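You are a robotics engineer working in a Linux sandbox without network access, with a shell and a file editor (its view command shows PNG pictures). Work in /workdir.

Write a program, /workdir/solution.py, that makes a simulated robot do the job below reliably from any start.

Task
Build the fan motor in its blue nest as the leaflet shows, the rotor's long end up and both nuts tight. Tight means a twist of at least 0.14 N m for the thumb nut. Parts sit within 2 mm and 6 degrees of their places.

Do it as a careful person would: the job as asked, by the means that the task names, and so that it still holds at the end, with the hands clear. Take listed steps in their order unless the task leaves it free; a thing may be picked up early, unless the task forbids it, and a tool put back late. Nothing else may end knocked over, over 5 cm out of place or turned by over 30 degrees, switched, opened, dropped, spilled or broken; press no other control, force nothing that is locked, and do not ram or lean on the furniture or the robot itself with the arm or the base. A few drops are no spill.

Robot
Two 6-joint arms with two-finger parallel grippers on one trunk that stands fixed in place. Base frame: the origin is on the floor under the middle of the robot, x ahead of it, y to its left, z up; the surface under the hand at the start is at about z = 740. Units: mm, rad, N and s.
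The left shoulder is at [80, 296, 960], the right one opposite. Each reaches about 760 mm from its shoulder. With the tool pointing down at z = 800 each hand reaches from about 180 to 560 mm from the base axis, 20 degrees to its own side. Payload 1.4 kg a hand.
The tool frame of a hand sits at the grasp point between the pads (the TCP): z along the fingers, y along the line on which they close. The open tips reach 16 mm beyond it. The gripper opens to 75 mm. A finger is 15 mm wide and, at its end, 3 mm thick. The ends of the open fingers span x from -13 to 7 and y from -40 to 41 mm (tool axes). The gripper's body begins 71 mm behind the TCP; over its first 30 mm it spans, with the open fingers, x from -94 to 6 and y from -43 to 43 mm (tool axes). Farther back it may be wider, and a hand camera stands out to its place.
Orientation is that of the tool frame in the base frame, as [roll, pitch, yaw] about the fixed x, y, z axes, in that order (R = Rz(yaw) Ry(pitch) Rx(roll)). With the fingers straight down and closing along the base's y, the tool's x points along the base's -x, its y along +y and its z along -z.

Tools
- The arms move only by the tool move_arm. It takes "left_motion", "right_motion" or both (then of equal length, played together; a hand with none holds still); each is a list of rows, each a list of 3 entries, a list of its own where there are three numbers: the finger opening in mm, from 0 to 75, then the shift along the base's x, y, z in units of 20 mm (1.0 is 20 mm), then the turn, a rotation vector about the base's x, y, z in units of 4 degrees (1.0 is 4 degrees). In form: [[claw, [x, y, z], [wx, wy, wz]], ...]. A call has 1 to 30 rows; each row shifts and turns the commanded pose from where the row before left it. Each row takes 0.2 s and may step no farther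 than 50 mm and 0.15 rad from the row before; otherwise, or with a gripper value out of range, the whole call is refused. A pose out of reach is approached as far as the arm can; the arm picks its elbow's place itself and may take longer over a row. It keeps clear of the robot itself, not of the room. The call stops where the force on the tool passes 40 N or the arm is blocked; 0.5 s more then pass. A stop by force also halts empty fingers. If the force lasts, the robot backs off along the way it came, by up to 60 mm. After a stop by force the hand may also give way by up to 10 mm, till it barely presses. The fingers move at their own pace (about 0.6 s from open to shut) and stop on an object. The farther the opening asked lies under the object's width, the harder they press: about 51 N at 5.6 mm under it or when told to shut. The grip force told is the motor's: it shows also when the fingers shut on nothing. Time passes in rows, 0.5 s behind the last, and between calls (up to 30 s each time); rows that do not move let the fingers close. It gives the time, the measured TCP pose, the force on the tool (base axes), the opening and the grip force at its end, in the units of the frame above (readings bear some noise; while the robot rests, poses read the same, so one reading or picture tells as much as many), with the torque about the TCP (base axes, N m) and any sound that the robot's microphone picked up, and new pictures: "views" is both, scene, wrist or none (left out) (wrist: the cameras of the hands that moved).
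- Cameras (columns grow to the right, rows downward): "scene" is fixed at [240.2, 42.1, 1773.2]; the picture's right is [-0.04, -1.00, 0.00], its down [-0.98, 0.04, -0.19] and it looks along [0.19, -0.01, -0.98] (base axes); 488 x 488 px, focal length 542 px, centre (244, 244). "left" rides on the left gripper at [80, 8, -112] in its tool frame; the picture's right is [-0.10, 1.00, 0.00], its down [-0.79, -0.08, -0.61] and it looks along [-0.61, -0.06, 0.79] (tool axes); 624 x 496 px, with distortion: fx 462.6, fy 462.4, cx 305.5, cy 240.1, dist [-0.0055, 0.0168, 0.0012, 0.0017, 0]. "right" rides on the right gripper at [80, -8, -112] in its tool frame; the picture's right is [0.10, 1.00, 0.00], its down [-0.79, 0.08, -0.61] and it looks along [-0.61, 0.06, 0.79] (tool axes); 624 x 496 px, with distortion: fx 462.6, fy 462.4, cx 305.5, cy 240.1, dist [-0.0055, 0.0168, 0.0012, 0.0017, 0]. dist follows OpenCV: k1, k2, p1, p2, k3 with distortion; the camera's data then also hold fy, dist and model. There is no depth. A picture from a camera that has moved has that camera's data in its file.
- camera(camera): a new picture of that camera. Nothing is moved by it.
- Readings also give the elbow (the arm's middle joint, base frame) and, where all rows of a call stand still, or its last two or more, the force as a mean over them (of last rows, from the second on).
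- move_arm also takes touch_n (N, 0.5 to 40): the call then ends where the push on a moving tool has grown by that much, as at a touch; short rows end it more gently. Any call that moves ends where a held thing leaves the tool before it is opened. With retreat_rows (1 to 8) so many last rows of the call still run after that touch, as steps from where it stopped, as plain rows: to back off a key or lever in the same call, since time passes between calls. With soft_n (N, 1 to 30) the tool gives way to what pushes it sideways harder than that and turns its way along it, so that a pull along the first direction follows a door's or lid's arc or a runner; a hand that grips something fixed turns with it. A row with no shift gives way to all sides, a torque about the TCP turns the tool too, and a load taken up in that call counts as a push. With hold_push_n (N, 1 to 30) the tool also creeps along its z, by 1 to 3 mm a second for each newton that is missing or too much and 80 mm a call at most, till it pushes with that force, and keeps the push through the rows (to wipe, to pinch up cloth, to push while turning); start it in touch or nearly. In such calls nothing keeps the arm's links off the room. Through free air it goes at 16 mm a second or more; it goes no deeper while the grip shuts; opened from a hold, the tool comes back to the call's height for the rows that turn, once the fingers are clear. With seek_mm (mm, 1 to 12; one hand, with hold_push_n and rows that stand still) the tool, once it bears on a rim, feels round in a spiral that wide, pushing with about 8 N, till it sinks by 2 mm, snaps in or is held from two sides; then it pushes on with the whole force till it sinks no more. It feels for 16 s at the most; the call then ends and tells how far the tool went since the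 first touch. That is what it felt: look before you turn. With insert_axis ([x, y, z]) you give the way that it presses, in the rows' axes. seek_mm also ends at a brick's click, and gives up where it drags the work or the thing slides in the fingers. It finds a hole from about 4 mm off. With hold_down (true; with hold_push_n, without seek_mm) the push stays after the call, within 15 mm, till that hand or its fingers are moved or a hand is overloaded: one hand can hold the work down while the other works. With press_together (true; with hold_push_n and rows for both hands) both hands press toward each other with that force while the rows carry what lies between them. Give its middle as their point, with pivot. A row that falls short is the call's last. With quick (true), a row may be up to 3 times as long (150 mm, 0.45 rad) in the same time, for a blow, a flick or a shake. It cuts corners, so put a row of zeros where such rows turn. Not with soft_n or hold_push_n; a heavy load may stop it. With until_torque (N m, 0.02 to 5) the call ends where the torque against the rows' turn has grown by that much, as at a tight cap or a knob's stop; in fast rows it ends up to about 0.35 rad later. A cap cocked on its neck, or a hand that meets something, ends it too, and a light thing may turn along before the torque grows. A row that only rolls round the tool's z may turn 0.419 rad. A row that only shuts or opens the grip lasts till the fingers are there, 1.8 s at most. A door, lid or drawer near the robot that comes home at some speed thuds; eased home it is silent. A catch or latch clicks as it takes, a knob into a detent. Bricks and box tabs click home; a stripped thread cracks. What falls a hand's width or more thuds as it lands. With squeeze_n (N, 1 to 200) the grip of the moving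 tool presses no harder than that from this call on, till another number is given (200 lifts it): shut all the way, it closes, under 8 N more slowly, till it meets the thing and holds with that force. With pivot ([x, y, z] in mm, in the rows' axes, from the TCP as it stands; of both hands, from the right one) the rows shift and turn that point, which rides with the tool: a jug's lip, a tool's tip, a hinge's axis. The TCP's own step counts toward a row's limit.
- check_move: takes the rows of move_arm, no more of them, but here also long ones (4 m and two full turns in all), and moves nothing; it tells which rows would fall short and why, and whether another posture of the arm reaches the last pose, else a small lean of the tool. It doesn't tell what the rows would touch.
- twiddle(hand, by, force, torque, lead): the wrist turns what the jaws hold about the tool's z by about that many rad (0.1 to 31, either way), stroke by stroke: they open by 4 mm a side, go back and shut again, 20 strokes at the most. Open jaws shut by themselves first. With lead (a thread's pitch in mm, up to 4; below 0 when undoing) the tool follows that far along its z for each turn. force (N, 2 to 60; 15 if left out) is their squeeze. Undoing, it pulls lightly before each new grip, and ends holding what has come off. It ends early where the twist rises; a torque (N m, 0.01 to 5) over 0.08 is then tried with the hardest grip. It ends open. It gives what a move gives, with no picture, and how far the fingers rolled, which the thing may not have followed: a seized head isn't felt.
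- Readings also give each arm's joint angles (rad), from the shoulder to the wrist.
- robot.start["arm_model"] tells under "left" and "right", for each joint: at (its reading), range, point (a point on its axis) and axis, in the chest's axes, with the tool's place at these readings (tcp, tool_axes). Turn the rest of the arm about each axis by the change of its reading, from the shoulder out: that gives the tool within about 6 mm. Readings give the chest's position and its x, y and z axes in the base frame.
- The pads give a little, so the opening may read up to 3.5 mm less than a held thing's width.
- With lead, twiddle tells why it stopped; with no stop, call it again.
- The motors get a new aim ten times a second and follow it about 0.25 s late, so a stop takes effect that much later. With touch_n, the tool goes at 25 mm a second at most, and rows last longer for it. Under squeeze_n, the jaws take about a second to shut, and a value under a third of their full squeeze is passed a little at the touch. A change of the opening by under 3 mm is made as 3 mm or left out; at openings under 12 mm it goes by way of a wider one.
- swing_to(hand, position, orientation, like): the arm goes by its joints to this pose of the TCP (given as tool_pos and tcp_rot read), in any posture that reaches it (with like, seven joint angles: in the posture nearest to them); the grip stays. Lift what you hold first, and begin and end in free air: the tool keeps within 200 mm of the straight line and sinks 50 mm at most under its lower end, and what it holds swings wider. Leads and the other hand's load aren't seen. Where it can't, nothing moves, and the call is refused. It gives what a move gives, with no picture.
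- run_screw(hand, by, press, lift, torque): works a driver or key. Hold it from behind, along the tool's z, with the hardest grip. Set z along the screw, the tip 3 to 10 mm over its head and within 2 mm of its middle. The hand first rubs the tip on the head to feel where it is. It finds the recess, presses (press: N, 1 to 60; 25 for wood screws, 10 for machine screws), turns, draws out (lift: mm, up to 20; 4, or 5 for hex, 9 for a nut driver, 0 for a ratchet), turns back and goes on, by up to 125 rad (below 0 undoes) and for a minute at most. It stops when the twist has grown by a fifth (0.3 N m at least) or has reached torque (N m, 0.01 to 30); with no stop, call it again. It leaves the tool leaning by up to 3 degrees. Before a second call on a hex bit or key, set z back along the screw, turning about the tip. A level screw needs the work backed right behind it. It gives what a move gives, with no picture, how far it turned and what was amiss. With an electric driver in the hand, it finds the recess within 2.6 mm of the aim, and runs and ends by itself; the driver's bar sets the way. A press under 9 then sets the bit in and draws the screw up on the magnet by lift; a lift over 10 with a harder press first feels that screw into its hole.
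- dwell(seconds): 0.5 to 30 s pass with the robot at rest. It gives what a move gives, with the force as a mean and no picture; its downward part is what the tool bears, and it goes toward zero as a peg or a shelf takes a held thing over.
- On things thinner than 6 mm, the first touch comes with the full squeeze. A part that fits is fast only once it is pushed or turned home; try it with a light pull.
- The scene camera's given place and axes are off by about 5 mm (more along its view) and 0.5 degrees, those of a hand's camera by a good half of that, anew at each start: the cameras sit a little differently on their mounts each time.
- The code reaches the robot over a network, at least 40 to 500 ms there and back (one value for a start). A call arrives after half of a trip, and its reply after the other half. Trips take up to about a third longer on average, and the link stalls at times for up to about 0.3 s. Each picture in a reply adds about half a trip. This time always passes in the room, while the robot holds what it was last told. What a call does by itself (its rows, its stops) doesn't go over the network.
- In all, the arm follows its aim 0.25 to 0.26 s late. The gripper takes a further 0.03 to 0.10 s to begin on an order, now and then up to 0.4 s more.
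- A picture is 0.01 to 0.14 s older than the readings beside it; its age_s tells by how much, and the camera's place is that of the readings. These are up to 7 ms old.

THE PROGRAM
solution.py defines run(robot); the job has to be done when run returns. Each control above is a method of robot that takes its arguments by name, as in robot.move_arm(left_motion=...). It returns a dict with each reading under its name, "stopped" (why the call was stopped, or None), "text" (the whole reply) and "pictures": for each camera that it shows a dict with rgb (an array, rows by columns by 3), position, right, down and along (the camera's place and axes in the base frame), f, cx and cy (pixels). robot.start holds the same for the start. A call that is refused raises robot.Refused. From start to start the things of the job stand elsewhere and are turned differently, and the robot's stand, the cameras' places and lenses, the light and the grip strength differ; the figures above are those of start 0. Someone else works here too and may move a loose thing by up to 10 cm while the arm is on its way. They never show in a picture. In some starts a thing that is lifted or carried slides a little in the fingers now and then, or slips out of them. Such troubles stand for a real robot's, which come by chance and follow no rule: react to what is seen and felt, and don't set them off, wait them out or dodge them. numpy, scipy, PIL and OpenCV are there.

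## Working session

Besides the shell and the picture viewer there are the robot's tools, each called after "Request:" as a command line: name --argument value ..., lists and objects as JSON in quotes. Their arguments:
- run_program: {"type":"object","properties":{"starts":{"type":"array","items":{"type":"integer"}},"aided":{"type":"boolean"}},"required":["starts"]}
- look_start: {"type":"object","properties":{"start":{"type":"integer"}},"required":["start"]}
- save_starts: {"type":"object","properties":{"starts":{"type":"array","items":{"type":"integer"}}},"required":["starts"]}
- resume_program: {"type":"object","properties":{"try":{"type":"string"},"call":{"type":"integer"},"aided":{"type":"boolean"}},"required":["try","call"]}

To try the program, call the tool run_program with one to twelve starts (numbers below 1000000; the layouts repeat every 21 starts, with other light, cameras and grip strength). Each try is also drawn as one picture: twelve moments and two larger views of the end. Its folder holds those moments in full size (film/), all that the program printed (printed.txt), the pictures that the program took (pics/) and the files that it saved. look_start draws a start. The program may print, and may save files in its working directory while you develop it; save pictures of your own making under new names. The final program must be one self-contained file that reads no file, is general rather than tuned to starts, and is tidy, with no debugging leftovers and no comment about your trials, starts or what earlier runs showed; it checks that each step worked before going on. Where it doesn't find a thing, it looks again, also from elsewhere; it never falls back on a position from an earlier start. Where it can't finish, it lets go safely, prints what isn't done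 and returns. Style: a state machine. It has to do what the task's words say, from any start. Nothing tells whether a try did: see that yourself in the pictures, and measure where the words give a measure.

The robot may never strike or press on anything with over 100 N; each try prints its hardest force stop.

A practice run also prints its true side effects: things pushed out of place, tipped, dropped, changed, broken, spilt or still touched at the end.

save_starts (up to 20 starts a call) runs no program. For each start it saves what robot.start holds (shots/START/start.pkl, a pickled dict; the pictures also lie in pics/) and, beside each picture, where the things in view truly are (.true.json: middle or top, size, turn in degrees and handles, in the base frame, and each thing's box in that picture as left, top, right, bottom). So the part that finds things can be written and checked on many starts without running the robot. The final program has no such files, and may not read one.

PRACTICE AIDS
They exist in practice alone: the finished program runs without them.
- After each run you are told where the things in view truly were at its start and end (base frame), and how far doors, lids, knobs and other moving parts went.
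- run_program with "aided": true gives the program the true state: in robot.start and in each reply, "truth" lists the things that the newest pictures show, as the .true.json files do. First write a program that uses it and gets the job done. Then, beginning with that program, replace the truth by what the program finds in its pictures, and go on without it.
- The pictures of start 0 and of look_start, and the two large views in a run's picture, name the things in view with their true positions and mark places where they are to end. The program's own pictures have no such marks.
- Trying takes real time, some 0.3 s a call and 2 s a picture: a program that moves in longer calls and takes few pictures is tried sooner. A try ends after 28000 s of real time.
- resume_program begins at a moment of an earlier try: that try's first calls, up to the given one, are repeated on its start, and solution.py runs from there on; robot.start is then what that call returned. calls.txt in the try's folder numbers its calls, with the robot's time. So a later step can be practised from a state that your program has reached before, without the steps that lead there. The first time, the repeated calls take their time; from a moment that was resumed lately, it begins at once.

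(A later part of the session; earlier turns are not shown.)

```bash
cd /workdir && cat src/a_geom.py src/b_shapes.py
```

```text
import collections
import enum
import itertools
import math

import cv2
import numpy as np
from scipy.spatial import ConvexHull
from scipy.spatial.transform import Rotation

# ---------------------------------------------------------------------------------------------
# Poses (4 x 4 matrices, mm)
# ---------------------------------------------------------------------------------------------

DEG = math.pi / 180
UP = np.array([0.0, 0.0, 1.0])


def pose(position=(0, 0, 0), rotation=None):
    t = np.eye(4)
    t[:3, 3] = position
    if rotation is not None:
        t[:3, :3] = rotation
    return t


def turn(rotvec):
    return cv2.Rodrigues(np.asarray(rotvec, float))[0]


def rotvec(rotation):
    return Rotation.from_matrix(rotation).as_rotvec()


def upright(position, yaw=0.0):
    return pose(position, turn(UP * yaw))


def inverse(t):
    return pose(-t[:3, :3].T @ t[:3, 3], t[:3, :3].T)


def apply(t, points):
    return np.asarray(points, float) @ t[:3, :3].T + t[:3, 3]


def shifted(t, shift):
    return pose(t[:3, 3] + shift, t[:3, :3])


def nudged(t, step):
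    """The pose shifted by step[:3] and turned about its own origin by step[3:], in outer axes."""
    return pose(t[:3, 3] + step[:3], turn(step[3:]) @ t[:3, :3])


def difference(a, b):
    """The step that nudges b onto a."""
    return np.r_[a[:3, 3] - b[:3, 3], rotvec(a[:3, :3] @ b[:3, :3].T)]


def yaw_of(t):
    return math.atan2(t[1, 0], t[0, 0])


def lean_of(t):
    return math.acos(np.clip(t[2, 2], -1, 1))


def wrap(angle, period=2 * math.pi):
    return (angle + period / 2) % period - period / 2


def unit(v):
    return v / np.maximum(np.linalg.norm(v, axis=-1, keepdims=True), 1e-9)


def level(heading):
    return np.array([math.cos(heading), math.sin(heading), 0.0])


def heading_of(tool):
    return math.atan2(-tool[0, 1], tool[1, 1])


def tool_axes(heading, tilt):
    """Fingers down, closing level, their tips swung out by `tilt` toward `heading`."""
    return turn(UP * heading) @ turn([0, -tilt, 0]) @ np.diag([-1.0, 1.0, -1.0])


# ---------------------------------------------------------------------------------------------
# Shapes: solids that hide things, and edges to be found in pictures
# ---------------------------------------------------------------------------------------------


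class Prism:
    """An upright cylinder or square block, with a round or square bore if one is given."""

    def __init__(self, half, z, centre=(0, 0), bore=0.0, square=False, square_bore=False):
        self.half = np.ones(2) * half
        self.z = z
        self.centre = np.array(centre, float)
        self.bore = bore
        self.square = square
        self.square_bore = square_bore

    def moved(self, shift):
        return Prism(self.half, np.add(self.z, shift[2]), self.centre + shift[:2], self.bore, self.square,
                     self.square_bore)

    def hides(self, points, eye):
        ray = eye - points
        dz = np.where(np.abs(ray[:, 2]) < 1e-6, 1e-6, ray[:, 2])
        ends = (np.array(self.z)[:, None] - points[:, 2]) / dz
        near, far = np.maximum(ends.min(0), 0), np.minimum(ends.max(0), 1)
        a = points[:, :2] + near[:, None] * ray[:, :2] - self.centre
        run = (far - near)[:, None] * ray[:, :2] + 1e-9
        if self.square:
            cuts = np.stack([(-self.half - a) / run, (self.half - a) / run])
            hit = np.maximum(cuts.min(0).max(1), 0) < np.minimum(cuts.max(0).min(1), 1)
        else:
            along = np.clip(-(a * run).sum(1) / (run * run).sum(1), 0, 1)
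            hit = np.linalg.norm(a + along[:, None] * run, axis=1) < self.half[0]
        if self.bore:
            order = np.inf if self.square_bore else 2
            hit &= np.linalg.norm([a, a + run], ord=order, axis=2).max(0) > self.bore
        return hit & (near < far)

    def distance(self, points):
        flat = np.abs(points[:, :2] - self.centre)
        if self.square:
            over = flat - self.half
            side = np.linalg.norm(np.maximum(over, 0), axis=1) + np.minimum(over.max(1), 0)
        else:
            side = np.linalg.norm(flat, axis=1) - self.half[0]
        if self.bore:
            order = np.inf if self.square_bore else 2
            side = np.maximum(side, self.bore - np.linalg.norm(flat, ord=order, axis=1))
        height = np.maximum(self.z[0] - points[:, 2], points[:, 2] - self.z[1])
        return np.hypot(np.maximum(side, 0), np.maximum(height, 0)) + np.minimum(np.maximum(side, height), 0)


class Hull:
    """The convex solid round some corners."""

    def __init__(self, corners, margin=0.0):
        self.corners = np.array(corners, float)
        self.planes = np.unique(ConvexHull(corners).equations.round(5), axis=0)
        self.planes[:, 3] -= margin

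    def hides(self, points, eye):
        height = points @ self.planes[:, :3].T + self.planes[:, 3]
        rate = (eye - points) @ self.planes[:, :3].T + 1e-9
        cut = -height / rate
        enter = np.where(rate < 0, cut, 0).max(1)
        leave = np.where(rate > 0, cut, 1).min(1)
        return np.maximum(enter, 0) < np.minimum(leave, 1)

    def distance(self, points):
        return (points @ self.planes[:, :3].T + self.planes[:, 3]).max(1)


# How the colour (red, green, blue) changes across an edge, outward; ANY takes every change.
ANY = (0.0, 0.0, 0.0)
DARKER = (-0.58, -0.58, -0.58)
BRIGHTER = (0.58, 0.58, 0.58)
FROM_BLUE = (0.4, 0.6, -1.0)
TO_BLUE = (-0.9, -0.1, 1.0)
FROM_BRASS = (-1.0, 0.0, 0.8)
FROM_COPPER = (-1.0, 0.2, 0.6)
FROM_RED = (-1.0, 0.6, 0.6)
TO_RED = (1.0, -0.6, -0.6)


class Shape:
    """A rigid thing. Each edge sample has a place, a tangent, an outward way and a colour change."""

    def __init__(self, solids=()):
        self.solids = list(solids)
        self.samples = np.zeros((0, 12))
        self.flanks = np.zeros((0, 7))

    def add(self, places, tangents, outward, colour):
        columns = [np.broadcast_to(c, np.shape(places)) for c in (places, tangents, outward, colour)]
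        self.samples = np.vstack([self.samples, np.hstack(columns)])

    def joined(self, other, shift=(0, 0, 0)):
        """This shape with another one, whose origin lies at `shift`."""
        both = Shape(self.solids + [solid.moved(shift) for solid in other.solids])
        both.samples = np.vstack([self.samples, other.samples + np.r_[shift, np.zeros(9)]])
        both.flanks = np.vstack([self.flanks, other.flanks + np.r_[shift, np.zeros(4)]])
        return both

    def distance(self, points):
        return min(solid.distance(points).min() for solid in self.solids)

    def line(self, start, end, outward, colour=ANY, pitch=2.5):
        start, end = np.array(start, float), np.array(end, float)
        count = max(2, int(np.linalg.norm(end - start) / pitch))
        along = (np.arange(count)[:, None] + 0.5) / count
        self.add(start + along * (end - start), unit(end - start), outward, colour)

    def circle(self, radius, z, colour=ANY, centre=(0, 0), outward=(1, 0), pitch=1.6, arc=(0, 360)):
        """`outward` is (radial, upward)."""
        count = max(4, int((arc[1] - arc[0]) * DEG * radius / pitch))
        angle = (arc[0] + (np.arange(count) + 0.5) / count * (arc[1] - arc[0])) * DEG
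        radial = np.c_[np.cos(angle), np.sin(angle), np.zeros(count)]
        self.add(radius * radial + [*centre, z], np.cross(UP, radial),
                 outward[0] * radial + outward[1] * UP, colour)

    def outline(self, half, z, colour=ANY, outward=(1, 0), corner=0.0, trim=1.0):
        half = np.ones(2) * half
        for quarter, (sx, sy) in enumerate([(1, 1), (-1, 1), (-1, -1), (1, -1)]):
            normal = np.array([[1, 0, 0], [0, 1, 0], [-1, 0, 0], [0, -1, 0]][quarter], float)
            middle = normal * [*half, 0] + UP * z
            span = np.cross(UP, normal) * (half[1 - quarter % 2] - (corner or trim))
            self.line(middle - span, middle + span, outward[0] * normal + outward[1] * UP, colour)
            if corner:
                self.circle(corner, z, colour, (half - corner) * [sx, sy], outward,
                            arc=(90 * quarter, 90 * quarter + 90))

    def flank(self, radius, z, colour=ANY, centre=(0, 0), pitch=2.0):
        """The two sides of a cylinder; where they lie depends on the point of view."""
        count = max(1, int((z[1] - z[0]) / pitch))
        heights = z[0] + (np.arange(count) + 0.5) / count * (z[1] - z[0])
        self.flanks = np.vstack([self.flanks, [[*centre, h, radius, *colour] for h in heights]])

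    def edges(self, eye):
        axis, radius = self.flanks[:, :3], self.flanks[:, 3:4]
        toward = (eye - axis) * [1, 1, 0]
        cosine = np.minimum(radius / np.linalg.norm(toward + 1e-9, axis=1, keepdims=True), 1)
        rows = [self.samples]
        for side in (1, -1):
            radial = unit(toward) * cosine + side * np.cross(UP, unit(toward)) * np.sqrt(1 - cosine ** 2)
            rows.append(np.hstack([axis + radius * radial, np.broadcast_to(UP, axis.shape),
                                   radial, self.flanks[:, 4:]]))
        return np.vstack(rows)


def hidden(points, eye, bodies):
    """Which points lie behind one of the bodies, given as (shape, pose)."""
    points = points + 0.5 * unit(eye - points)
    behind = np.zeros(len(points), bool)
    for shape, place in bodies:
        back = inverse(place)
        local, local_eye = apply(back, points), apply(back, eye)
        for solid in shape.solids:
            behind |= solid.hides(local, local_eye)
    return behind


# ---------------------------------------------------------------------------------------------
# The gripper, in its tool frame
# ---------------------------------------------------------------------------------------------

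FINGER_FRONT = 6.5  # x of the straight face on the camera's side
FINGER_END = 16.4  # z of the tips
FINGER_THICKNESS = [(16.4, 2.9), (-10.5, 7.8), (-47.0, 22.5), (-61.0, 24.0)]  # z, outer y
FINGER_BACK = [(16.4, -5.2, 0.0), (4.0, -16.6, 0.2), (-16.0, -34.6, 1.4), (-36.0, -53.2, 2.8),
               (-61.0, -90.0, 4.0)]  # z, x and inner y of the sloping edge
LENS = np.array([80.0, 0.0, -112.0])
HAND_BALLS = np.array([[-10, 0, -20, 62], [-43, 0, -86, 80], [-43, 0, -150, 60], [40, 0, -115, 36],
                       [88, 0, -122, 36]], float)  # x, y, z, radius


def finger_section(z):
    """(x of the sloping edge, inner y, outer y) of a finger at a place along it."""
    back, thickness = np.array(FINGER_BACK[::-1]), np.array(FINGER_THICKNESS[::-1])
    return (np.interp(z, back[:, 0], back[:, 1]), np.interp(z, back[:, 0], back[:, 2]),
            np.interp(z, thickness[:, 0], thickness[:, 1]))


def gripper_points(opening):
    """Points on the fingers and on the lower side of the gripper and its camera."""
    points = []
    for z in np.arange(FINGER_END, -61, -4.0):
        back, inner, outer = finger_section(z)
        for share in np.linspace(0, 1, 2 + int((FINGER_FRONT - back) / 7)):
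            x = FINGER_FRONT + share * (back - FINGER_FRONT)
            for y in np.linspace(inner, outer + share * (inner + 2.5 - outer), 2 if share else 2 + int(outer / 6)):
                points += [(x, opening / 2 + y, z), (x, -opening / 2 - y, z)]
    points += itertools.product(np.linspace(-40, 7, 4), np.linspace(-1, 1, 13) * (opening / 2 + 25), [-60])
    points += itertools.product(np.linspace(-94, 7, 9), np.linspace(-45, 45, 9), [-71])
    points += itertools.product((15, 30, 45, 60), (-12, 0, 12), [-100])
    points += [(88 + 19 * math.cos(angle), y, -122 + 19 * math.sin(angle))
               for angle in np.arange(-1, 3.5, 0.6) for y in (-24, -12, 0, 12, 24)]
    return np.array(points, float)


def gripper_shape(opening, side, margin=0.6):
    """`side` is +1 for the left hand and -1 for its mirror image, the right one."""
    shape = Shape()
    for way in (1, -1):
        def at(x, y, z):
            return [x, way * (opening / 2 + y), z]

        for levels in ((FINGER_END, -10.5), (-10.5, -36.0), (-36.0, -61.0)):
            corners = []
            for z in levels:
                back, inner, outer = finger_section(z)
                corners += [at(FINGER_FRONT, inner, z), at(FINGER_FRONT, outer, z),
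                            at(back, inner, z), at(back, inner + 2.5, z)]
            shape.solids.append(Hull(corners, margin))
        shape.line(at(FINGER_FRONT, 3.18, 15), at(FINGER_FRONT, 7.39, -8), [0, way, 0], pitch=1.5)
        shape.line(at(FINGER_FRONT, 8.79, -13), at(FINGER_FRONT, 19.98, -40), [0, way, 0], pitch=1.5)
        shape.line(at(FINGER_FRONT, 0.2, 16.6), at(FINGER_FRONT, 2.4, 16.6), [0, 0, 1], pitch=0.5)
        sloping = [at(*finger_section(z)[:2], z) for z in (14, 4, -16, -24 if way == side else -34)]
        for start, end in zip(sloping, sloping[1:]):
            shape.line(start, end, [0, -way, 0], pitch=2.0)
    rail = side * (opening / 2 + np.array([-38.0, 25.0]))
    shape.solids.append(Hull(list(itertools.product((-40, 7), rail, (-60, -72))), margin))
    shape.solids.append(Hull(list(itertools.product((-94, 7), (-45, 45), (-71, -101))), margin))
    return shape


# ---------------------------------------------------------------------------------------------
# The nest and the motor's parts, each with its origin in the middle of its foot
# ---------------------------------------------------------------------------------------------

BENCH = 740.0
CORNER = 23.25  # the posts, studs and corner holes lie at plus and minus this
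CORNERS = [(sx * CORNER, sy * CORNER) for sx in (1, -1) for sy in (1, -1)]
STUDS = [(CORNER, -CORNER), (-CORNER, CORNER)]
STUD_TOP = 78.5


def nest_shape():
    shape = Shape([Prism((43.1, 57.05), (0, 7.65), square=True),
                   Prism(41.5, (7.65, 17.1), bore=30.3, square=True, square_bore=True)])
    shape.outline((43.1, 57.05), 7.65)
    shape.outline((43.1, 57.05), 1.2, FROM_BLUE, (0.3, -1))
    shape.outline(41.5, 17.1)
    shape.outline(30.3, 17.1, outward=(-1, 0))
    return shape


def rear_shape():
    """The rear bracket; its origin is that of the nest in which it lies."""
    shape = Shape([Prism(29.0, (8, 14.0), square=True, bore=5.0), Prism(14.4, (14.0, 17.4), bore=11.7)])
    shape.circle(14.4, 17.4)
    shape.circle(11.7, 17.4, outward=(-1, 0))
    shape.circle(5.0, 14.1, DARKER, outward=(-1, 0))
    for centre in CORNERS:
        shape.solids.append(Prism(5.03, (14.0, 29.95), centre))
        shape.circle(5.03, 29.95, centre=centre)
        shape.flank(5.03, (18, 28), centre=centre)
    for centre in STUDS:
        shape.solids.append(Prism(2.5, (29.95, STUD_TOP - 0.8), centre))
        shape.flank(2.5, (68.3, 76.2), centre=centre, pitch=1)
        shape.circle(2.5, 66.6, centre=centre, outward=(0.3, -1), pitch=0.8)
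        shape.circle(1.65, STUD_TOP, centre=centre, outward=(1, 1), pitch=0.8)
    return shape


def bearing_shape():
    shape = Shape([Prism(10.6, (0, 6.4), bore=4.6)])
    shape.circle(11.1, 6.56, pitch=1.3)
    shape.circle(10.95, 0, outward=(0.3, -1), pitch=2.5)
    shape.flank(10.95, (1, 6))
    shape.circle(9.08, 7, FROM_RED, pitch=1.3)
    shape.circle(6.21, 7, TO_RED, pitch=1.3)
    shape.circle(3.96, 6.3, DARKER, outward=(-1, 0), pitch=1.3)
    return shape


def rounded_slab(half, z, bore=0.0):
    return [Prism((half, 23), z, square=True, bore=bore), Prism((23, half), z, square=True, bore=bore),
            *(Prism(half - CORNER, z, centre) for centre in CORNERS)]


def stator_shape():
    shape = Shape([*rounded_slab(28.3, (8.2, 27.7), 18.2), Prism(24.8, (0, 35.2), bore=19.6)])
    shape.outline(28.65, 27.9, corner=5.6)
    shape.outline(28.65, 8.05, outward=(0.3, -1), corner=5.6)
    for centre in CORNERS:
        shape.circle(2.87, 27.9, DARKER, centre, (-1, 0), pitch=1.5)
        shape.flank(5.5, (10, 26), centre=centre)
    shape.circle(25.25, 35.6, FROM_COPPER, pitch=2.5)
    shape.circle(19.3, 35.6, FROM_COPPER, outward=(-1, 0), pitch=2.5)
    shape.circle(24.95, 28.0, FROM_COPPER, outward=(0.3, -1), pitch=2.5)
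    shape.flank(24.95, (29, 35), FROM_COPPER)
    shape.circle(17.7, 27.9, DARKER, outward=(-1, 0), pitch=2.5)
    return shape


def rotor_shape():
    shape = Shape([Prism(17.1, (20.4, 39.6)), Prism(5.6, (11, 48.5)), Prism(3.5, (0, 92))])
    shape.circle(17.6, 39.9, DARKER)
    shape.circle(17.4, 36.8, DARKER, outward=(0.3, -1))
    shape.circle(17.4, 23.0, BRIGHTER, outward=(0.3, -1))
    shape.circle(17.4, 20.0, outward=(0.3, -1))
    shape.flank(17.4, (24, 36), BRIGHTER)
    shape.circle(6.0, 48.8)
    shape.flank(6.0, (42, 48))
    shape.flank(3.8, (51, 91))
    shape.flank(3.8, (1, 10))
    return shape


def bracket_shape():
    shape = Shape([*rounded_slab(28.7, (16.2, 19.8)), Prism(11.5, (19, 23.3), bore=5.3), Prism(14, (13, 17))])
    shape.outline(29.15, 20.0, corner=6.3)
    shape.outline(29.15, 16.05, outward=(0.3, -1), corner=6.3)
    for centre in CORNERS:
        shape.solids.append(Prism(5.2, (0, 16.2), centre))
        shape.circle(2.85, 20.0, DARKER, centre, (-1, 0), pitch=1.5)
        shape.flank(5.5, (1, 15), centre=centre)
        shape.circle(5.5, 0, centre=centre, outward=(0.3, -1))
    shape.circle(11.9, 23.55)
    shape.circle(11.9, 20.1, outward=(0.3, -1))
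    shape.circle(5.05, 23.55, DARKER, outward=(-1, 0))
    return shape


def nut_shape():
    shape = Shape([Prism(8.5, (4.0, 11.5), bore=3), Prism(5.2, (0, 4.0))])
    shape.circle(8.99, 12, FROM_BRASS, pitch=1.2)
    shape.circle(8.99, 3.85, FROM_BRASS, outward=(0.3, -1), pitch=1.2)
    shape.flank(8.85, (4.5, 11), FROM_BRASS, pitch=1)
    shape.circle(2.76, 11.87, DARKER, outward=(-1, 0), pitch=1)
    shape.circle(5.5, 0, FROM_BRASS, outward=(0.3, -1), pitch=1.2)
    return shape


NEST = nest_shape()
REAR = rear_shape()


class Kind:
    """A kind of part.

    Finding it: seen from above at the height `face`, each of its `signs` (colour, inner radius, outer
    radius, share) is a ring of which at least that share has the colour.
    Holding it: the fingers' lowest corners lie `hold` above its foot and `behind` short of its axis.
    """

    def __init__(self, name, shape, height, radius, face, signs, width, hold, behind, weight, square=False):
        self.name = name
        self.shape = shape
        self.height = height
        self.radius = radius
        self.face = face
        self.signs = signs
        self.width = width
        self.hold = hold
        self.behind = behind
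        self.weight = weight
        self.square = square
        self.claw = min(75.0, width + 20.0)
        self.bounds = Shape([Prism(radius, (0, face + 1)), Prism(width / 2, (0, height))])

    def grasp(self, foot, heading, tilt):
        axes = tool_axes(heading, tilt)
        corner = foot + self.hold * UP - self.behind * level(heading)
        return pose(corner - axes @ [FINGER_FRONT, 0, FINGER_END], axes)

    def turns(self, foot):
        return [upright(foot, yaw * DEG) for yaw in (range(0, 90, 6) if self.square else [0])]

    def underside(self):
        return np.array([[0, 0, 0], *(self.radius * level(angle) for angle in np.arange(0, 6, 0.5))])


BEARING = Kind("bearing", bearing_shape(), height=7, radius=11, face=7,
               signs=[("red", 5.5, 9.5, 0.25), ("mat", 16, 22, 0.55)],
               width=22, hold=2.5, behind=2, weight=0.1)
STATOR = Kind("stator", stator_shape(), height=36, radius=39, face=35,
              signs=[("copper", 19, 26, 0.3), ("dark", 0, 13, 0.3)],
              width=58, hold=11, behind=6, weight=3.0, square=True)
ROTOR = Kind("rotor", rotor_shape(), height=93, radius=17.5, face=40,
             signs=[("grey", 6, 16, 0.6), ("dark", 17, 26, 0.03), ("mat", 22, 30, 0.3)],
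             width=8, hold=58, behind=4, weight=1.7)
BRACKET = Kind("front bracket", bracket_shape(), height=24, radius=39, face=20,
               signs=[("grey", 13, 27, 0.75), ("dark", 0, 5, 0.15), ("mat", 44, 52, 0.35)],
               width=58, hold=8, behind=5, weight=0.5, square=True)
NUT = Kind("thumb nut", nut_shape(), height=12, radius=9, face=12,
           signs=[("brass", 3.5, 8.5, 0.55), ("mat", 15, 21, 0.5)],
           width=18, hold=4.5, behind=2, weight=0.2)
KINDS = (STATOR, BRACKET, ROTOR, BEARING, NUT)


class Step:
    """One step of the leaflet. Heights are those of the part's foot over the nest's.

    The part has to be in line at each of its `gates`, drops by itself to `rest` and ends at `seat`.
    Fingertips `span` apart can press on its `face`.
    """

    def __init__(self, name, kind, gates, seat, span, rest=None, centre=(0.0, 0.0)):
        self.name = name
        self.kind = kind
        self.gates = gates
        self.seat = seat
        self.span = span
        self.rest = seat if rest is None else rest
        self.centre = centre


STEPS = (Step("lower bearing", BEARING, [17.6], seat=14.0, span=12, rest=16.9),
         Step("stator", STATOR, [70.5], seat=22.0, span=42),
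         Step("rotor", ROTOR, [37.6, 30.0, 21.0], seat=10.0, span=18),
         Step("upper bearing", BEARING, [102.5], seat=58.7, span=12),
         Step("front bracket", BRACKET, [87.0, 78.5, 53.0], seat=50.2, span=30),
         Step("first nut", NUT, [78.3], seat=70.0, span=10, rest=74.6, centre=STUDS[0]),
         Step("second nut", NUT, [78.3], seat=70.0, span=10, rest=74.6, centre=STUDS[1]))
```

```bash
cd /workdir && cat src/c_view.py src/d_arm.py
```

```text
# ---------------------------------------------------------------------------------------------
# Pictures, and fitting shapes to them
# ---------------------------------------------------------------------------------------------

# How far (pixels) a fit looks for edges, round by round.
NARROW = (4, 3, 2, 1.5, 1, 0.8, 0.8)
WIDE = (8, 6, 6, 4, 4, 3, 2, 1.5, 1, 0.8, 0.8)


class Fit:
    """A pose found in a picture, with its information matrix and the share of edges that agree."""

    def __init__(self, place, information, agreement, count):
        self.place = place
        self.information = information
        self.agreement = agreement
        self.count = count

    def good(self, agreement=0.55, count=25):
        return self.agreement >= agreement and self.count >= count


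class View:
    """An undistorted picture and the pose of its camera (x right, y down, z along)."""

    def __init__(self, picture):
        self.focal = np.array([picture["f"], picture.get("fy", picture["f"])], float)
        self.centre = np.array([picture["cx"], picture["cy"]], float)
        rgb = np.ascontiguousarray(picture["rgb"]).astype(np.float32)
        self.size = np.array(rgb.shape[1::-1])
        if picture.get("dist") is not None:
            matrix = np.diag([*self.focal, 1.0])
            matrix[:2, 2] = self.centre
            maps = cv2.initUndistortRectifyMap(matrix, np.array(picture["dist"], float), None, matrix,
                                               tuple(map(int, self.size)), cv2.CV_32FC1)
            rgb = cv2.remap(rgb, *maps, cv2.INTER_CUBIC, borderMode=cv2.BORDER_REPLICATE)
        self.rgb = np.clip(rgb, 0, 255)
        smooth = cv2.GaussianBlur(self.rgb, (0, 0), 0.7)
        self.slope = [cv2.Scharr(smooth, cv2.CV_32F, *axis) / 32 for axis in ((1, 0), (0, 1))]
        self.level = cv2.GaussianBlur(self.rgb.mean(2), (0, 0), 4) + 25
        axes = np.array([picture["right"], picture["down"], picture["along"]], float).T
        self.camera = pose(picture["position"], Rotation.from_matrix(axes).as_matrix())

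    @property
    def eye(self):
        return self.camera[:3, 3]

    def project(self, points):
        local = apply(inverse(self.camera), points)
        return local[..., :2] / np.maximum(local[..., 2:], 1) * self.focal + self.centre

    def inside(self, pixels, border=3):
        return ((pixels > border) & (pixels < self.size - 1 - border)).all(-1)

    def rays(self, pixels):
        flat = (np.asarray(pixels, float) - self.centre) / self.focal
        return np.concatenate([flat, np.ones_like(flat[..., :1])], -1) @ self.camera[:3, :3].T

    def on_level(self, pixels, z):
        ray = self.rays(pixels)
        return self.eye + ray * (z - self.eye[2]) / np.minimum(ray[..., 2:], -1e-3)

    def read(self, image, pixels):
        pixels = np.asarray(pixels, np.float32)
        return cv2.remap(image, pixels[..., 0], pixels[..., 1], cv2.INTER_LINEAR)

    def edges(self, shape, place, others=()):
        """The visible edge samples: places in the shape's frame, normals in the picture, colours."""
        rows = shape.edges(apply(inverse(place), self.eye))
        points = apply(place, rows[:, :3])
        pixels = self.project(points)
        along = self.project(apply(place, rows[:, :3] + 0.1 * rows[:, 3:6])) - pixels
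        out = self.project(apply(place, rows[:, :3] + 0.1 * rows[:, 6:9])) - pixels
        normals = unit(along[:, ::-1] * [1, -1])
        normals *= np.sign((normals * out).sum(1, keepdims=True) + 1e-12)
        lifted = apply(place, rows[:, :3] + 0.15 * rows[:, 6:9])
        seen = self.inside(pixels) & ~hidden(lifted, self.eye, [(shape, place), *others])
        return rows[seen, :3], normals[seen], rows[seen, 9:]

    def strength(self, pixels, normals, colours):
        """How well an edge of the given kind shows at each pixel (samples by candidates), 0 to 1."""
        slope = sum(self.read(self.slope[k], pixels) * normals[:, k, None, None] for k in (0, 1))
        signed = np.maximum((slope * colours[:, None]).sum(2), 0)
        free = ~colours.any(1, keepdims=True)
        contrast = np.where(free, np.linalg.norm(slope, axis=2), signed) / (self.read(self.level, pixels) + 1e-3)
        return contrast ** 2 / (contrast ** 2 + 0.035 ** 2), contrast

    def best_shift(self, shape, place, reach, others=(), pitch=2.0):
        """The shift in the picture at which the shape's edges show best, and their mean strength."""
        local, normals, colours = self.edges(shape, place, others)
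        if len(local) < 10:
            return np.zeros(2), 0.0
        keep = slice(None, None, max(1, len(local) // 120))
        steps = np.arange(-reach, reach + 0.1, pitch)
        shifts = np.stack(np.meshgrid(steps, steps), -1).reshape(-1, 2)
        pixels = self.project(apply(place, local[keep]))[:, None] + shifts
        score = self.strength(pixels, normals[keep], colours[keep])[0].mean(0)
        return shifts[score.argmax()], float(score.max())

    def locate(self, shape, place, reach, others=()):
        """The pose shifted across the line of sight to where the shape shows best, and how well."""
        middle = apply(place, shape.samples[:, :3].mean(0))
        shift, score = self.best_shift(shape, place, reach, others, max(1.0, reach / 22))
        before, after = unit(self.rays(self.project(middle) + [[0, 0], shift]))
        return shifted(place, (after - before) * np.linalg.norm(middle - self.eye)), score

    def search(self, shape, places, reach, others=()):
        """The best of several guessed poses, each shifted to where the shape shows best."""
        return max((self.locate(shape, place, reach, others) for place in places), key=lambda found: found[1])

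    def match(self, pixels, normals, colours, spread):
        """For each sample, the offset along its normal to the likeliest edge, and a weight."""
        steps = np.arange(-2.5 * spread - 1.5, 2.5 * spread + 1.6, 0.5)
        strength, contrast = self.strength(pixels[:, None] + normals[:, None] * steps[:, None], normals, colours)
        before, middle, after = contrast[:, :-2], contrast[:, 1:-1], contrast[:, 2:]
        peak = (middle >= before) & (middle > after)
        offsets = steps[1:-1] + 0.25 * (before - after) / np.minimum(before - 2 * middle + after, -1e-9) * peak
        weights = peak * strength[:, 1:-1] * np.exp(-0.5 * (offsets / spread) ** 2)
        best = (np.arange(len(pixels)), weights.argmax(1))
        return offsets[best], weights[best]

    def fit(self, shape, prior, covariance, others=(), start=None, spreads=NARROW):
        """Refines the shape's pose on its edges; `covariance` is that of a nudge of `prior`."""
        place = prior if start is None else start
        stiffness = np.linalg.inv(covariance)
        information = np.zeros((6, 6))
        for spread in spreads:
            local, normals, colours = self.edges(shape, place, others)
            if len(local) < 8:
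                return Fit(prior, np.zeros((6, 6)), 0.0, 0)
            points = apply(place, local)
            pixels = self.project(points)
            offsets, weights = self.match(pixels, normals, colours, spread)
            pull = np.stack([((self.project(points + 0.01 * axis) - pixels) * normals).sum(1) / 0.01
                             for axis in np.eye(3)], 1)
            jacobian = np.hstack([pull, np.cross(points - place[:3, 3], pull)])
            scale = weights / (0.5 + 0.5 * spread) ** 2 / 2
            information = jacobian.T @ (jacobian * scale[:, None])
            step = np.linalg.solve(information + stiffness,
                                   jacobian.T @ (scale * offsets) + stiffness @ difference(prior, place))
            place = nudged(place, step)
        return Fit(place, information, float((weights > 0.25).mean()), len(local))


def uncertainty(shift, angle):
    """A covariance from spreads of the shift (mm) and of the turn (degrees), each one or three."""
    return np.diag(np.r_[np.ones(3) * shift, np.ones(3) * angle * DEG] ** 2)


# ---------------------------------------------------------------------------------------------
# Arm kinematics
# ---------------------------------------------------------------------------------------------


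class Chain:
    """The six joints of one arm, from the model that the robot gives."""

    def __init__(self, start, name):
        model = start["arm_model"][name]
        chest = pose(start["chest position"], Rotation.from_matrix(np.array(start["chest axes"]).T).as_matrix())
        self.used = [i for i, axis in enumerate(model["axis"]) if np.linalg.norm(axis) > 0.5]
        self.zero = np.array(model["at"])[self.used]
        self.limits = np.array(model["range"])[self.used]
        self.points = apply(chest, np.array(model["point"])[self.used])
        self.axes = unit(np.array(model["axis"])[self.used] @ chest[:3, :3].T)
        self.tool = chest @ pose(model["tcp"], Rotation.from_matrix(np.array(model["tool_axes"]).T).as_matrix())

    def frames(self, joints):
        """The tool's pose, and a point on each joint's axis and its direction."""
        moved, points, axes = np.eye(4), [], []
        for point, axis, angle in zip(self.points, self.axes, joints - self.zero):
            points.append(apply(moved, point))
            axes.append(moved[:3, :3] @ axis)
            rotation = turn(axis * angle)
            moved = moved @ pose(point - rotation @ point, rotation)
        return moved @ self.tool, np.array(points), np.array(axes)

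    def forward(self, joints):
        return self.frames(joints)[0]

    def jacobian(self, joints):
        tool, points, axes = self.frames(joints)
        return np.vstack([np.cross(axes, tool[:3, 3] - points).T, axes.T])

    def guess(self, target):
        """Joint angles, elbow up, from which to search for a pose with the fingers down or outward."""
        way = apply(target, [-43, 0, -167]) - self.points[0]
        heading = math.atan2(way[1], way[0])
        local = turn(-UP * heading) @ target[:3, :3]
        pitch = math.atan2(local[0, 2], -local[2, 2])
        bend = 2 * math.acos(min(0.95, math.hypot(*way[:2]) / 540))
        return np.array([heading * self.axes[0][2], 1.5 - bend / 1.6, bend, 1.5 - pitch - bend / 2.7, 1.57, 0.0])

    def solve(self, target, joints, steps=25):
        """Joint angles for a tool pose, starting from `joints`, and what is missed (mm)."""
        weights = np.r_[np.ones(3), np.ones(3) * 200]
        joints = np.array(joints, float)
        for _ in range(steps):
            tool, points, axes = self.frames(joints)
            miss = difference(target, tool) * weights
            if np.linalg.norm(miss) < 0.01:
                break
            jacobian = np.vstack([np.cross(axes, tool[:3, 3] - points).T, 200 * axes.T])
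            step = np.linalg.solve(jacobian.T @ jacobian + 9 * np.eye(6), jacobian.T @ miss)
            joints = np.clip(joints + step * min(1, 0.4 / (np.abs(step).max() + 1e-12)), *self.limits.T)
        return joints, float(np.linalg.norm(miss))
```

```bash
cd /workdir && cat src/e_hand.py
```

```text
# ---------------------------------------------------------------------------------------------
# A hand: where it truly is, and how to take it somewhere
# ---------------------------------------------------------------------------------------------

OPEN = 75.0
HARDEST = 200.0
FRICTION = np.array([5.0, 15.0, 10.0, 7.5, 7.0, 7.0]) * 1e-3  # how far each joint trails its aim (rad)
SCATTER = np.array([2.0, 3.5, 3.5, 3.5, 2.0, 2.0]) * 1e-3  # of where a joint comes to rest (rad)
PLAY = np.array([3.0, 0.5, 0.5, 1.0, 2.0, 1.0]) * 1e-3  # half the backlash of each joint (rad)
STIFFNESS = np.array([80.0, 80.0, 80.0, 10.0, 10.0, 10.0])  # N m per rad
LINK_MASSES = (1.2, 1.0, 0.45, 0.4, 0.75)
NO_FORCE = np.zeros(3)

# The errors that each hand learns from its pictures.
OFFSETS, SAG, SLACK, TOOL, FRAME, LOCAL, SUBJECT = (slice(i, i + 6) for i in range(0, 42, 6))
ERROR_SPREAD = np.r_[[0.04] * 6, 0.06 / STIFFNESS, [0.4] * 6, [1.5] * 3, [0.01] * 3,
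                     20.0, 20.0, 6.0, 0.012, 0.012, 0.07, [0.5] * 3, [0.002] * 3, [0.0] * 6]
MIDDLE = np.array([520.0, 0.0, BENCH])  # the frame's own error turns about this point


class Trouble(Exception):
    """Something went otherwise than planned; the step may be tried again."""


def lever(arm):
    """Turns a nudge about one point into the same nudge about a point `arm` further."""
    matrix = np.eye(6)
    matrix[:3, 3:] = np.cross(arm, np.eye(3))
    return matrix


class Lag:
    """Learns where each joint rests beside its aim: off by a droop, and behind by friction."""

    def __init__(self):
        self.values = np.c_[np.zeros(6), FRICTION]
        self.doubt = np.array([np.diag([0.005, 0.25 * friction]) ** 2 for friction in FRICTION])

    def offset(self, lead):
        """`lead` is the way that each joint went last, from -1 to 1."""
        return self.values[:, 0] - lead * self.values[:, 1]

    def learn(self, offset, lead, moved):
        self.doubt += np.diag([0.008, 0.003]) ** 2 * (np.linalg.norm(moved) + 0.01)
        offset = np.where(np.abs(moved) < 1e-3, offset - lead * 1.5e-3, offset)
        surprise = offset - self.offset(lead)
        for joint in np.flatnonzero((np.abs(lead) > 0.99) & (np.abs(surprise) < 0.03)):
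            slope = np.array([1, -lead[joint]])
            shared = self.doubt[joint] @ slope
            gain = shared / (slope @ shared + SCATTER[joint] ** 2)
            self.values[joint] += gain * np.clip(surprise[joint], -0.012, 0.012)
            self.doubt[joint] -= np.outer(gain, shared)


class Hand:
    """Poses are true ones, in the frame that the nest fixes; `joints` are the motors' readings."""

    def __init__(self, robot, name):
        self.robot = robot
        self.name = name
        self.side = 1 if name == "left" else -1
        self.chain = Chain(robot.start, name)
        self.errors = np.zeros(len(ERROR_SPREAD))
        self.errors[SAG] = 0.08 / STIFFNESS
        self.doubt = np.diag(ERROR_SPREAD ** 2)
        self.lag = Lag()
        self.subject = None
        self.load = None
        self.weight = 0.0
        self.push = NO_FORCE
        self.slack = np.zeros(6)
        self.claw = OPEN
        self.joints = np.array(robot.start[name + "_joint angles"])[self.chain.used]
        self.take(robot.start)
        self.command, self.aim = self.read, self.joints
        self.mount = inverse(self.read) @ View(robot.start["pictures"][name]).camera

    # ----- readings

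    def take(self, reply):
        self.reply = reply
        self.read = pose(reply[self.name + "_tool_pos"],
                         Rotation.from_euler("xyz", reply[self.name + "_tcp_rot"]).as_matrix())
        self.opening = reply[self.name + "_opening"]
        joints = np.array(reply[self.name + "_joint angles"])[self.chain.used]
        weights = np.array([5.0] * 3 + [0.7e3] * 3)  # against the noise of the joints' own readings
        slopes = self.chain.jacobian(joints) * weights[:, None]
        miss = difference(self.read, self.chain.forward(joints)) * weights
        self.pass_through(joints + np.linalg.solve(slopes.T @ slopes + 1e6 * np.eye(6), slopes.T @ miss))

    def pass_through(self, joints):
        """Follows the backlash, and lets the local error fade with the way gone."""
        self.slack = np.clip(self.slack + (joints - self.joints) / PLAY, -1, 1)
        kept = math.exp(-np.linalg.norm(joints - self.joints) / 0.6)
        self.joints = joints
        self.errors[LOCAL] *= kept
        self.doubt[LOCAL] *= kept
        self.doubt[:, LOCAL] *= kept
        self.doubt[LOCAL, LOCAL] += np.diag(ERROR_SPREAD[LOCAL] ** 2) * (1 - kept ** 2) * 1.3

    def twist(self, axis):
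        """The torque that the motors tell of, about the upright line through `axis` (N m)."""
        force = self.reply[self.name + "_ft_force"]
        return self.reply[self.name + "_torque"][2] + np.cross(self.place[:3, 3] - axis, force)[2] / 1000

    def model(self, joints):
        """The true pose at these readings, and how it depends on the errors."""
        tool, points, axes = self.chain.frames(joints)
        centres = [points[1:3].mean(0), points[2:4].mean(0), points[3], points[4], apply(tool, [-43, 0, -95])]
        torque = (np.cross(tool[:3, 3] - points, -self.push - self.weight * UP) * axes).sum(1) / 1000
        for link, (mass, centre) in enumerate(zip(LINK_MASSES, centres)):
            torque[:link + 2] += (np.cross(centre - points, -9.81e-3 * mass * UP) * axes).sum(1)[:link + 2]
        slack = -PLAY * self.slack
        e = self.errors
        true_joints = joints + e[OFFSETS] + e[SAG] * torque + (1 + e[SLACK]) * slack
        place = nudged(pose(MIDDLE), e[FRAME]) @ pose(-MIDDLE) @ self.chain.forward(true_joints)
        place = nudged(place @ nudged(np.eye(4), e[TOOL]), e[LOCAL])
        jacobian = self.chain.jacobian(true_joints)
        return place, np.hstack([jacobian, jacobian * torque, jacobian * slack, np.kron(np.eye(2), place[:3, :3]),
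                                 lever(place[:3, 3] - MIDDLE), np.eye(6), np.zeros((6, 6))])

    @property
    def place(self):
        return self.model(self.joints)[0]

    def joints_for(self, target, joints=None):
        """The readings at which the tool is at `target`, and what is missed (mm)."""
        joints = self.chain.guess(target) if joints is None else joints
        for _ in range(2):
            joints, miss = self.chain.solve(self.chain.forward(joints) @ inverse(self.model(joints)[0]) @ target, joints)
        return joints, miss

    def reach(self, target, bend=0.7):
        """The readings for `target` if it lies well within reach, else None."""
        joints, miss = self.joints_for(target)
        room = np.minimum(joints - self.chain.limits[:, 0], self.chain.limits[:, 1] - joints)
        return joints if miss < 0.5 and joints[2] > bend and room.min() > 0.12 else None

    def bearing_of(self, point):
        """The heading that points straight out from the shoulder toward `point`, and its distance."""
        way = np.asarray(point)[:2] - self.chain.points[0][:2]
        return math.atan2(way[1], way[0]), float(np.linalg.norm(way))

    def nearest(self, target):
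        """The readings for `target`, drawn toward the shoulder as far as is needed to reach it."""
        heading = self.bearing_of(target[:3, 3])[0]
        for back in range(0, 300, 8):
            joints = self.reach(shifted(target, -back * level(heading)), 0.62)
            if joints is not None:
                return joints
        raise Trouble(f"a pose is out of the {self.name} arm's reach")

    def spheres(self, joints):
        """Balls (x, y, z, radius) that cover the arm from the shoulder to the fingertips."""
        tool, points, _ = self.chain.frames(joints)
        links = np.vstack([np.linspace(points[1], points[2], 6), np.linspace(points[2], points[3], 6), points[4]])
        return np.vstack([np.c_[links, np.full(len(links), 60.0)],
                          np.c_[apply(tool, HAND_BALLS[:, :3]), HAND_BALLS[:, 3]]])

    def body(self):
        return gripper_shape(self.opening, self.side), self.place

    # ----- pictures

    def view(self):
        """A picture from this hand's camera, at the pose that the camera is believed to have."""
        if self.name not in (self.reply.get("pictures") or {}):
            self.reply = {**self.reply, "pictures": self.robot.camera(camera=self.name)["pictures"]}
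        view = View(self.reply["pictures"][self.name])
        view.camera = self.place @ self.mount
        return view

    def find_mount(self):
        """Measures how the camera sits, from the outline of the fingers."""
        view = self.view()
        view.camera = self.mount
        fingers = gripper_shape(self.opening, self.side)
        fingers.solids = []
        tries = []
        for depth in (-4, 0, 4):
            start = pose(view.camera[:3, 2] * depth)
            shift, score = view.best_shift(fingers, start, 30)
            tries.append((score, shifted(start, (view.rays(view.centre + shift) - view.rays(view.centre)) * 130)))
        fit = view.fit(fingers, np.eye(4), uncertainty(3, 0.25), start=max(tries, key=lambda t: t[0])[1],
                       spreads=WIDE)
        if fit.good(0.75):
            self.mount = inverse(fit.place) @ self.mount
        return fit.good(0.75)

    def attend(self, place, covariance):
        """Makes a loose thing the subject, whose pose is then learnt along with the hand's errors."""
        self.subject = place
        self.errors[SUBJECT] = 0
        self.doubt[SUBJECT] = self.doubt[:, SUBJECT] = 0
        self.doubt[SUBJECT, SUBJECT] = covariance

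    def loosen(self, home, covariance, kept):
        """Allows for the subject having been pushed about within its play round `home`."""
        self.subject = nudged(home, kept * difference(self.subject, home))
        self.doubt[SUBJECT] *= kept
        self.doubt[:, SUBJECT] *= kept
        self.doubt[SUBJECT, SUBJECT] += covariance * (1 - kept ** 2)

    def measure(self, view, shape, place=None, others=(), **options):
        """Fits a fixed thing at `place`, or else the subject."""
        loose = place is None
        place = self.subject if loose else place
        tool, slopes = self.model(self.joints)
        slopes = -lever(place[:3, 3] - tool[:3, 3]) @ slopes
        slopes[:, SUBJECT] = np.eye(6) * loose
        covariance = slopes @ self.doubt @ slopes.T
        fit = view.fit(shape, place, covariance, [self.body(), *others], **options)
        fit.slopes, fit.covariance, fit.step = slopes, covariance, difference(fit.place, place)
        return fit

    def learn(self, fit, view):
        shared = self.doubt @ fit.slopes.T
        self.errors += shared @ np.linalg.solve(fit.covariance, fit.step)
        self.doubt -= shared @ np.linalg.solve(np.eye(6) + fit.information @ fit.covariance, fit.information) @ shared.T
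        self.doubt = (self.doubt + self.doubt.T) / 2
        self.doubt[LOCAL, LOCAL] += np.diag(ERROR_SPREAD[LOCAL] ** 2) * 0.03
        if self.subject is not None:
            self.subject = nudged(self.subject, self.errors[SUBJECT])
            self.errors[SUBJECT] = 0
        view.camera = self.place @ self.mount

    def track(self, view, shape, place=None, others=(), agreement=0.7):
        """Learns from a thing in the picture, searching more widely if it is not where expected."""
        fit = self.measure(view, shape, place, others)
        if fit.count > 40 and fit.agreement < agreement:
            self.doubt[LOCAL, LOCAL] += uncertainty(2.5, 0.6)
            start = view.locate(shape, self.subject if place is None else place, 36, [self.body(), *others])[0]
            fits = [self.measure(view, shape, place, others, **options)
                    for options in ({}, {"start": start, "spreads": WIDE})]
            fit = max(fits, key=lambda found: found.agreement)
        if fit.good(count=40):
            self.learn(fit, view)
        trace(f"[{fit.agreement:.2f}/{fit.count}]", end="")  #D
        return fit.good(count=40)

    # ----- moves

    def play(self, aims, claws, look=False, **options):
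        """One row for each set of joint aims, or more where the step would be too long."""
        rows = []
        for aim, claw in zip(aims, claws):
            whole = difference(self.chain.forward(aim), self.command)
            count = 1 + int(max(np.linalg.norm(whole[:3]) / 47, np.linalg.norm(whole[3:]) / 0.145))
            rows += [[float(claw), (whole[:3] / count / 20).tolist(), (whole[3:] / count / (4 * DEG)).tolist()]] * count
            self.command, self.aim, self.claw = nudged(self.command, whole), aim, claw
        rows += [[float(self.claw), [0, 0, 0], [0, 0, 0]]] * look
        for first in range(0, len(rows), 30):
            if look and first + 30 >= len(rows):
                options["views"] = "wrist"
            reply = self.robot.move_arm(**{self.name + "_motion": rows[first:first + 30]}, **options)
            self.take(reply)
            if "the measured one" in reply["text"] or "out of reach" in reply["text"]:
                self.command, self.aim = self.read, self.joints
            if reply["stopped"]:
                raise Trouble(reply["stopped"])

    def aim_for(self, joints, lead):
        """The aim at which the joints rest at these readings, under the load and the push."""
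        torque = self.chain.jacobian(joints)[:3].T @ (self.push + self.weight * UP) / 1000
        return joints + torque / STIFFNESS - self.lag.offset(lead)

    def spaced(self, route, pace):
        """Joint readings for rows of at most `pace` mm along the route, easing in and out."""
        fine = np.vstack([np.linspace(a, b, 2 + int(np.abs(b - a).max() / 0.05))[:-1]
                          for a, b in zip(route, route[1:])] + [route[-1]])
        poses = [self.chain.forward(joints) for joints in fine]
        steps = np.array([difference(b, a) for a, b in zip(poses, poses[1:])])
        way = np.r_[0, np.cumsum(np.maximum(np.linalg.norm(steps[:, :3], axis=1),
                                            np.linalg.norm(steps[:, 3:], axis=1) * 280) + 1e-9)]
        count = math.ceil(way[-1] / pace) + (way[-1] > pace / 2)
        speeds = np.minimum(1, np.minimum(np.arange(count) + 1, count - np.arange(count)) / 2)
        marks = np.cumsum(speeds) / speeds.sum() * way[-1]
        return np.array([np.interp(marks, way, column) for column in fine.T]).T

    def follow(self, route, pace=38, claw=None, free=True, **options):
        """Follows a list of joint readings. `free` tells that nothing is touched at the end."""
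        start, lead, aims = self.joints, np.zeros(6), []
        for joints in self.spaced([start, *route], pace):
            lead = np.clip(lead + (joints - self.joints) / 1.2e-3, -1, 1)
            aims.append(self.aim_for(joints, lead))
            self.pass_through(joints)
        self.play(aims, [self.claw if claw is None else claw] * len(aims), **options)
        if free:
            self.lag.learn(self.joints - route[-1] + self.lag.offset(lead), lead, self.joints - start)

    def line(self, targets):
        """Joint readings along straight lines through the given poses."""
        route, place, joints = [], self.place, self.joints
        for target in targets:
            step = difference(target, place)
            count = 1 + int(max(np.linalg.norm(step[:3]) / 20, np.linalg.norm(step[3:]) / 0.1))
            for i in range(count):
                joints, miss = self.joints_for(nudged(place, step * (i + 1) / count), joints)
                if miss > 3 or joints[2] < 0.35:
                    raise Trouble(f"a pose is out of the {self.name} arm's reach")
                route.append(joints)
            place = target
        return route

    def fine(self, target, point):
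        """Readings for a pose close by. A small turn of the shoulder is left to the wrist, which is finer."""
        joints = self.line([target])[-1]
        spare = joints[0] - self.joints[0]
        if abs(spare) < 0.005:
            slopes = np.diag([1, 1, 1, 25, 25, 100]) @ lever(point - self.place[:3, 3]) @ self.chain.jacobian(joints)
            joints += np.r_[-spare, np.linalg.lstsq(slopes[:, 1:], slopes[:, 0] * spare, rcond=None)[0]]
        return joints

    def go(self, *targets, **options):
        self.follow(self.line(targets), **options)

    def ease(self):
        """Ends any push, so that the arm stays where it is when the fingers open."""
        self.push = NO_FORCE
        self.play([self.aim_for(self.joints, 0)], [self.claw])

    def grip(self, claw, **options):
        self.play([self.aim], [claw], **options)

    def lookout(self, heading, radius):
        """The readings at which the camera looks over the bench from high up."""
        target = pose(self.chain.points[0] * [1, 1, 0] + radius * level(heading) + (BENCH + 235) * UP,
                      tool_axes(heading, 5 * DEG))
        return self.chain.solve(target, self.chain.guess(target))[0]

    def sight(self, point, heading, tilt, distance):
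        """A pose at which the camera sees `point` beside the fingertips."""
        axes = tool_axes(heading, tilt)
        return pose(point - axes @ (LENS + distance * np.array([-0.41, 0, 0.91])), axes)


class Load:
    """A part between the fingers; its poses are in the tool frame."""

    SNUG = uncertainty([0.5, 0.25, 0.5], [0.3, 0.7, 0.3])
    LOOSE = uncertainty([4.0, 0.6, 4.0], [0.5, 6.0, 0.5])

    def __init__(self, hand, kind, place):
        self.hand = hand
        self.kind = kind
        self.held = self.anchor = inverse(hand.place) @ place
        self.agreement = None

    @property
    def place(self):
        return self.hand.place @ self.held

    def is_there(self):
        return -4.5 < self.hand.opening - self.kind.width < 3

    def check(self, view, others=()):
        """Measures how the part sits in the fingers, since it may have slid."""
        if not self.is_there():
            raise Trouble(f"the {self.kind.name} is not in the fingers")
        tool, others = self.hand.place, [self.hand.body(), *others]
        axes = np.kron(np.eye(2), tool[:3, :3])
        anchor = tool @ self.anchor
        fit = view.fit(self.kind.shape, anchor, axes @ self.SNUG @ axes.T, others, start=self.place)
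        moved = np.linalg.norm(difference(fit.place, anchor) * [1, 1, 1, 40, 40, 40]) > 1.2
        if self.agreement is None or moved or fit.agreement < self.agreement - 0.12:
            leaning = [nudged(self.place, np.r_[0, 0, 0, tool[:3, 1] * lean * DEG]) for lean in (-14, -7, 0, 7, 14)]
            starts = [fit.place, view.search(self.kind.shape, leaning, 40, others)[0]]
            loose = max((view.fit(self.kind.shape, anchor, axes @ self.LOOSE @ axes.T, others, start, spreads)
                         for start, spreads in zip(starts, (NARROW, WIDE))), key=lambda found: found.agreement)
            if moved or loose.agreement > fit.agreement + 0.05:
                fit = loose
                trace(" slid", difference(inverse(tool) @ fit.place, self.anchor) * D6, end="")  #D
            if not fit.good():
                raise Trouble(f"the {self.kind.name} does not sit well in the fingers")
            self.anchor, self.agreement = inverse(tool) @ fit.place, fit.agreement
        trace(f"[h{fit.agreement:.2f}]", end="")  #D
        self.held = inverse(tool) @ fit.place
```

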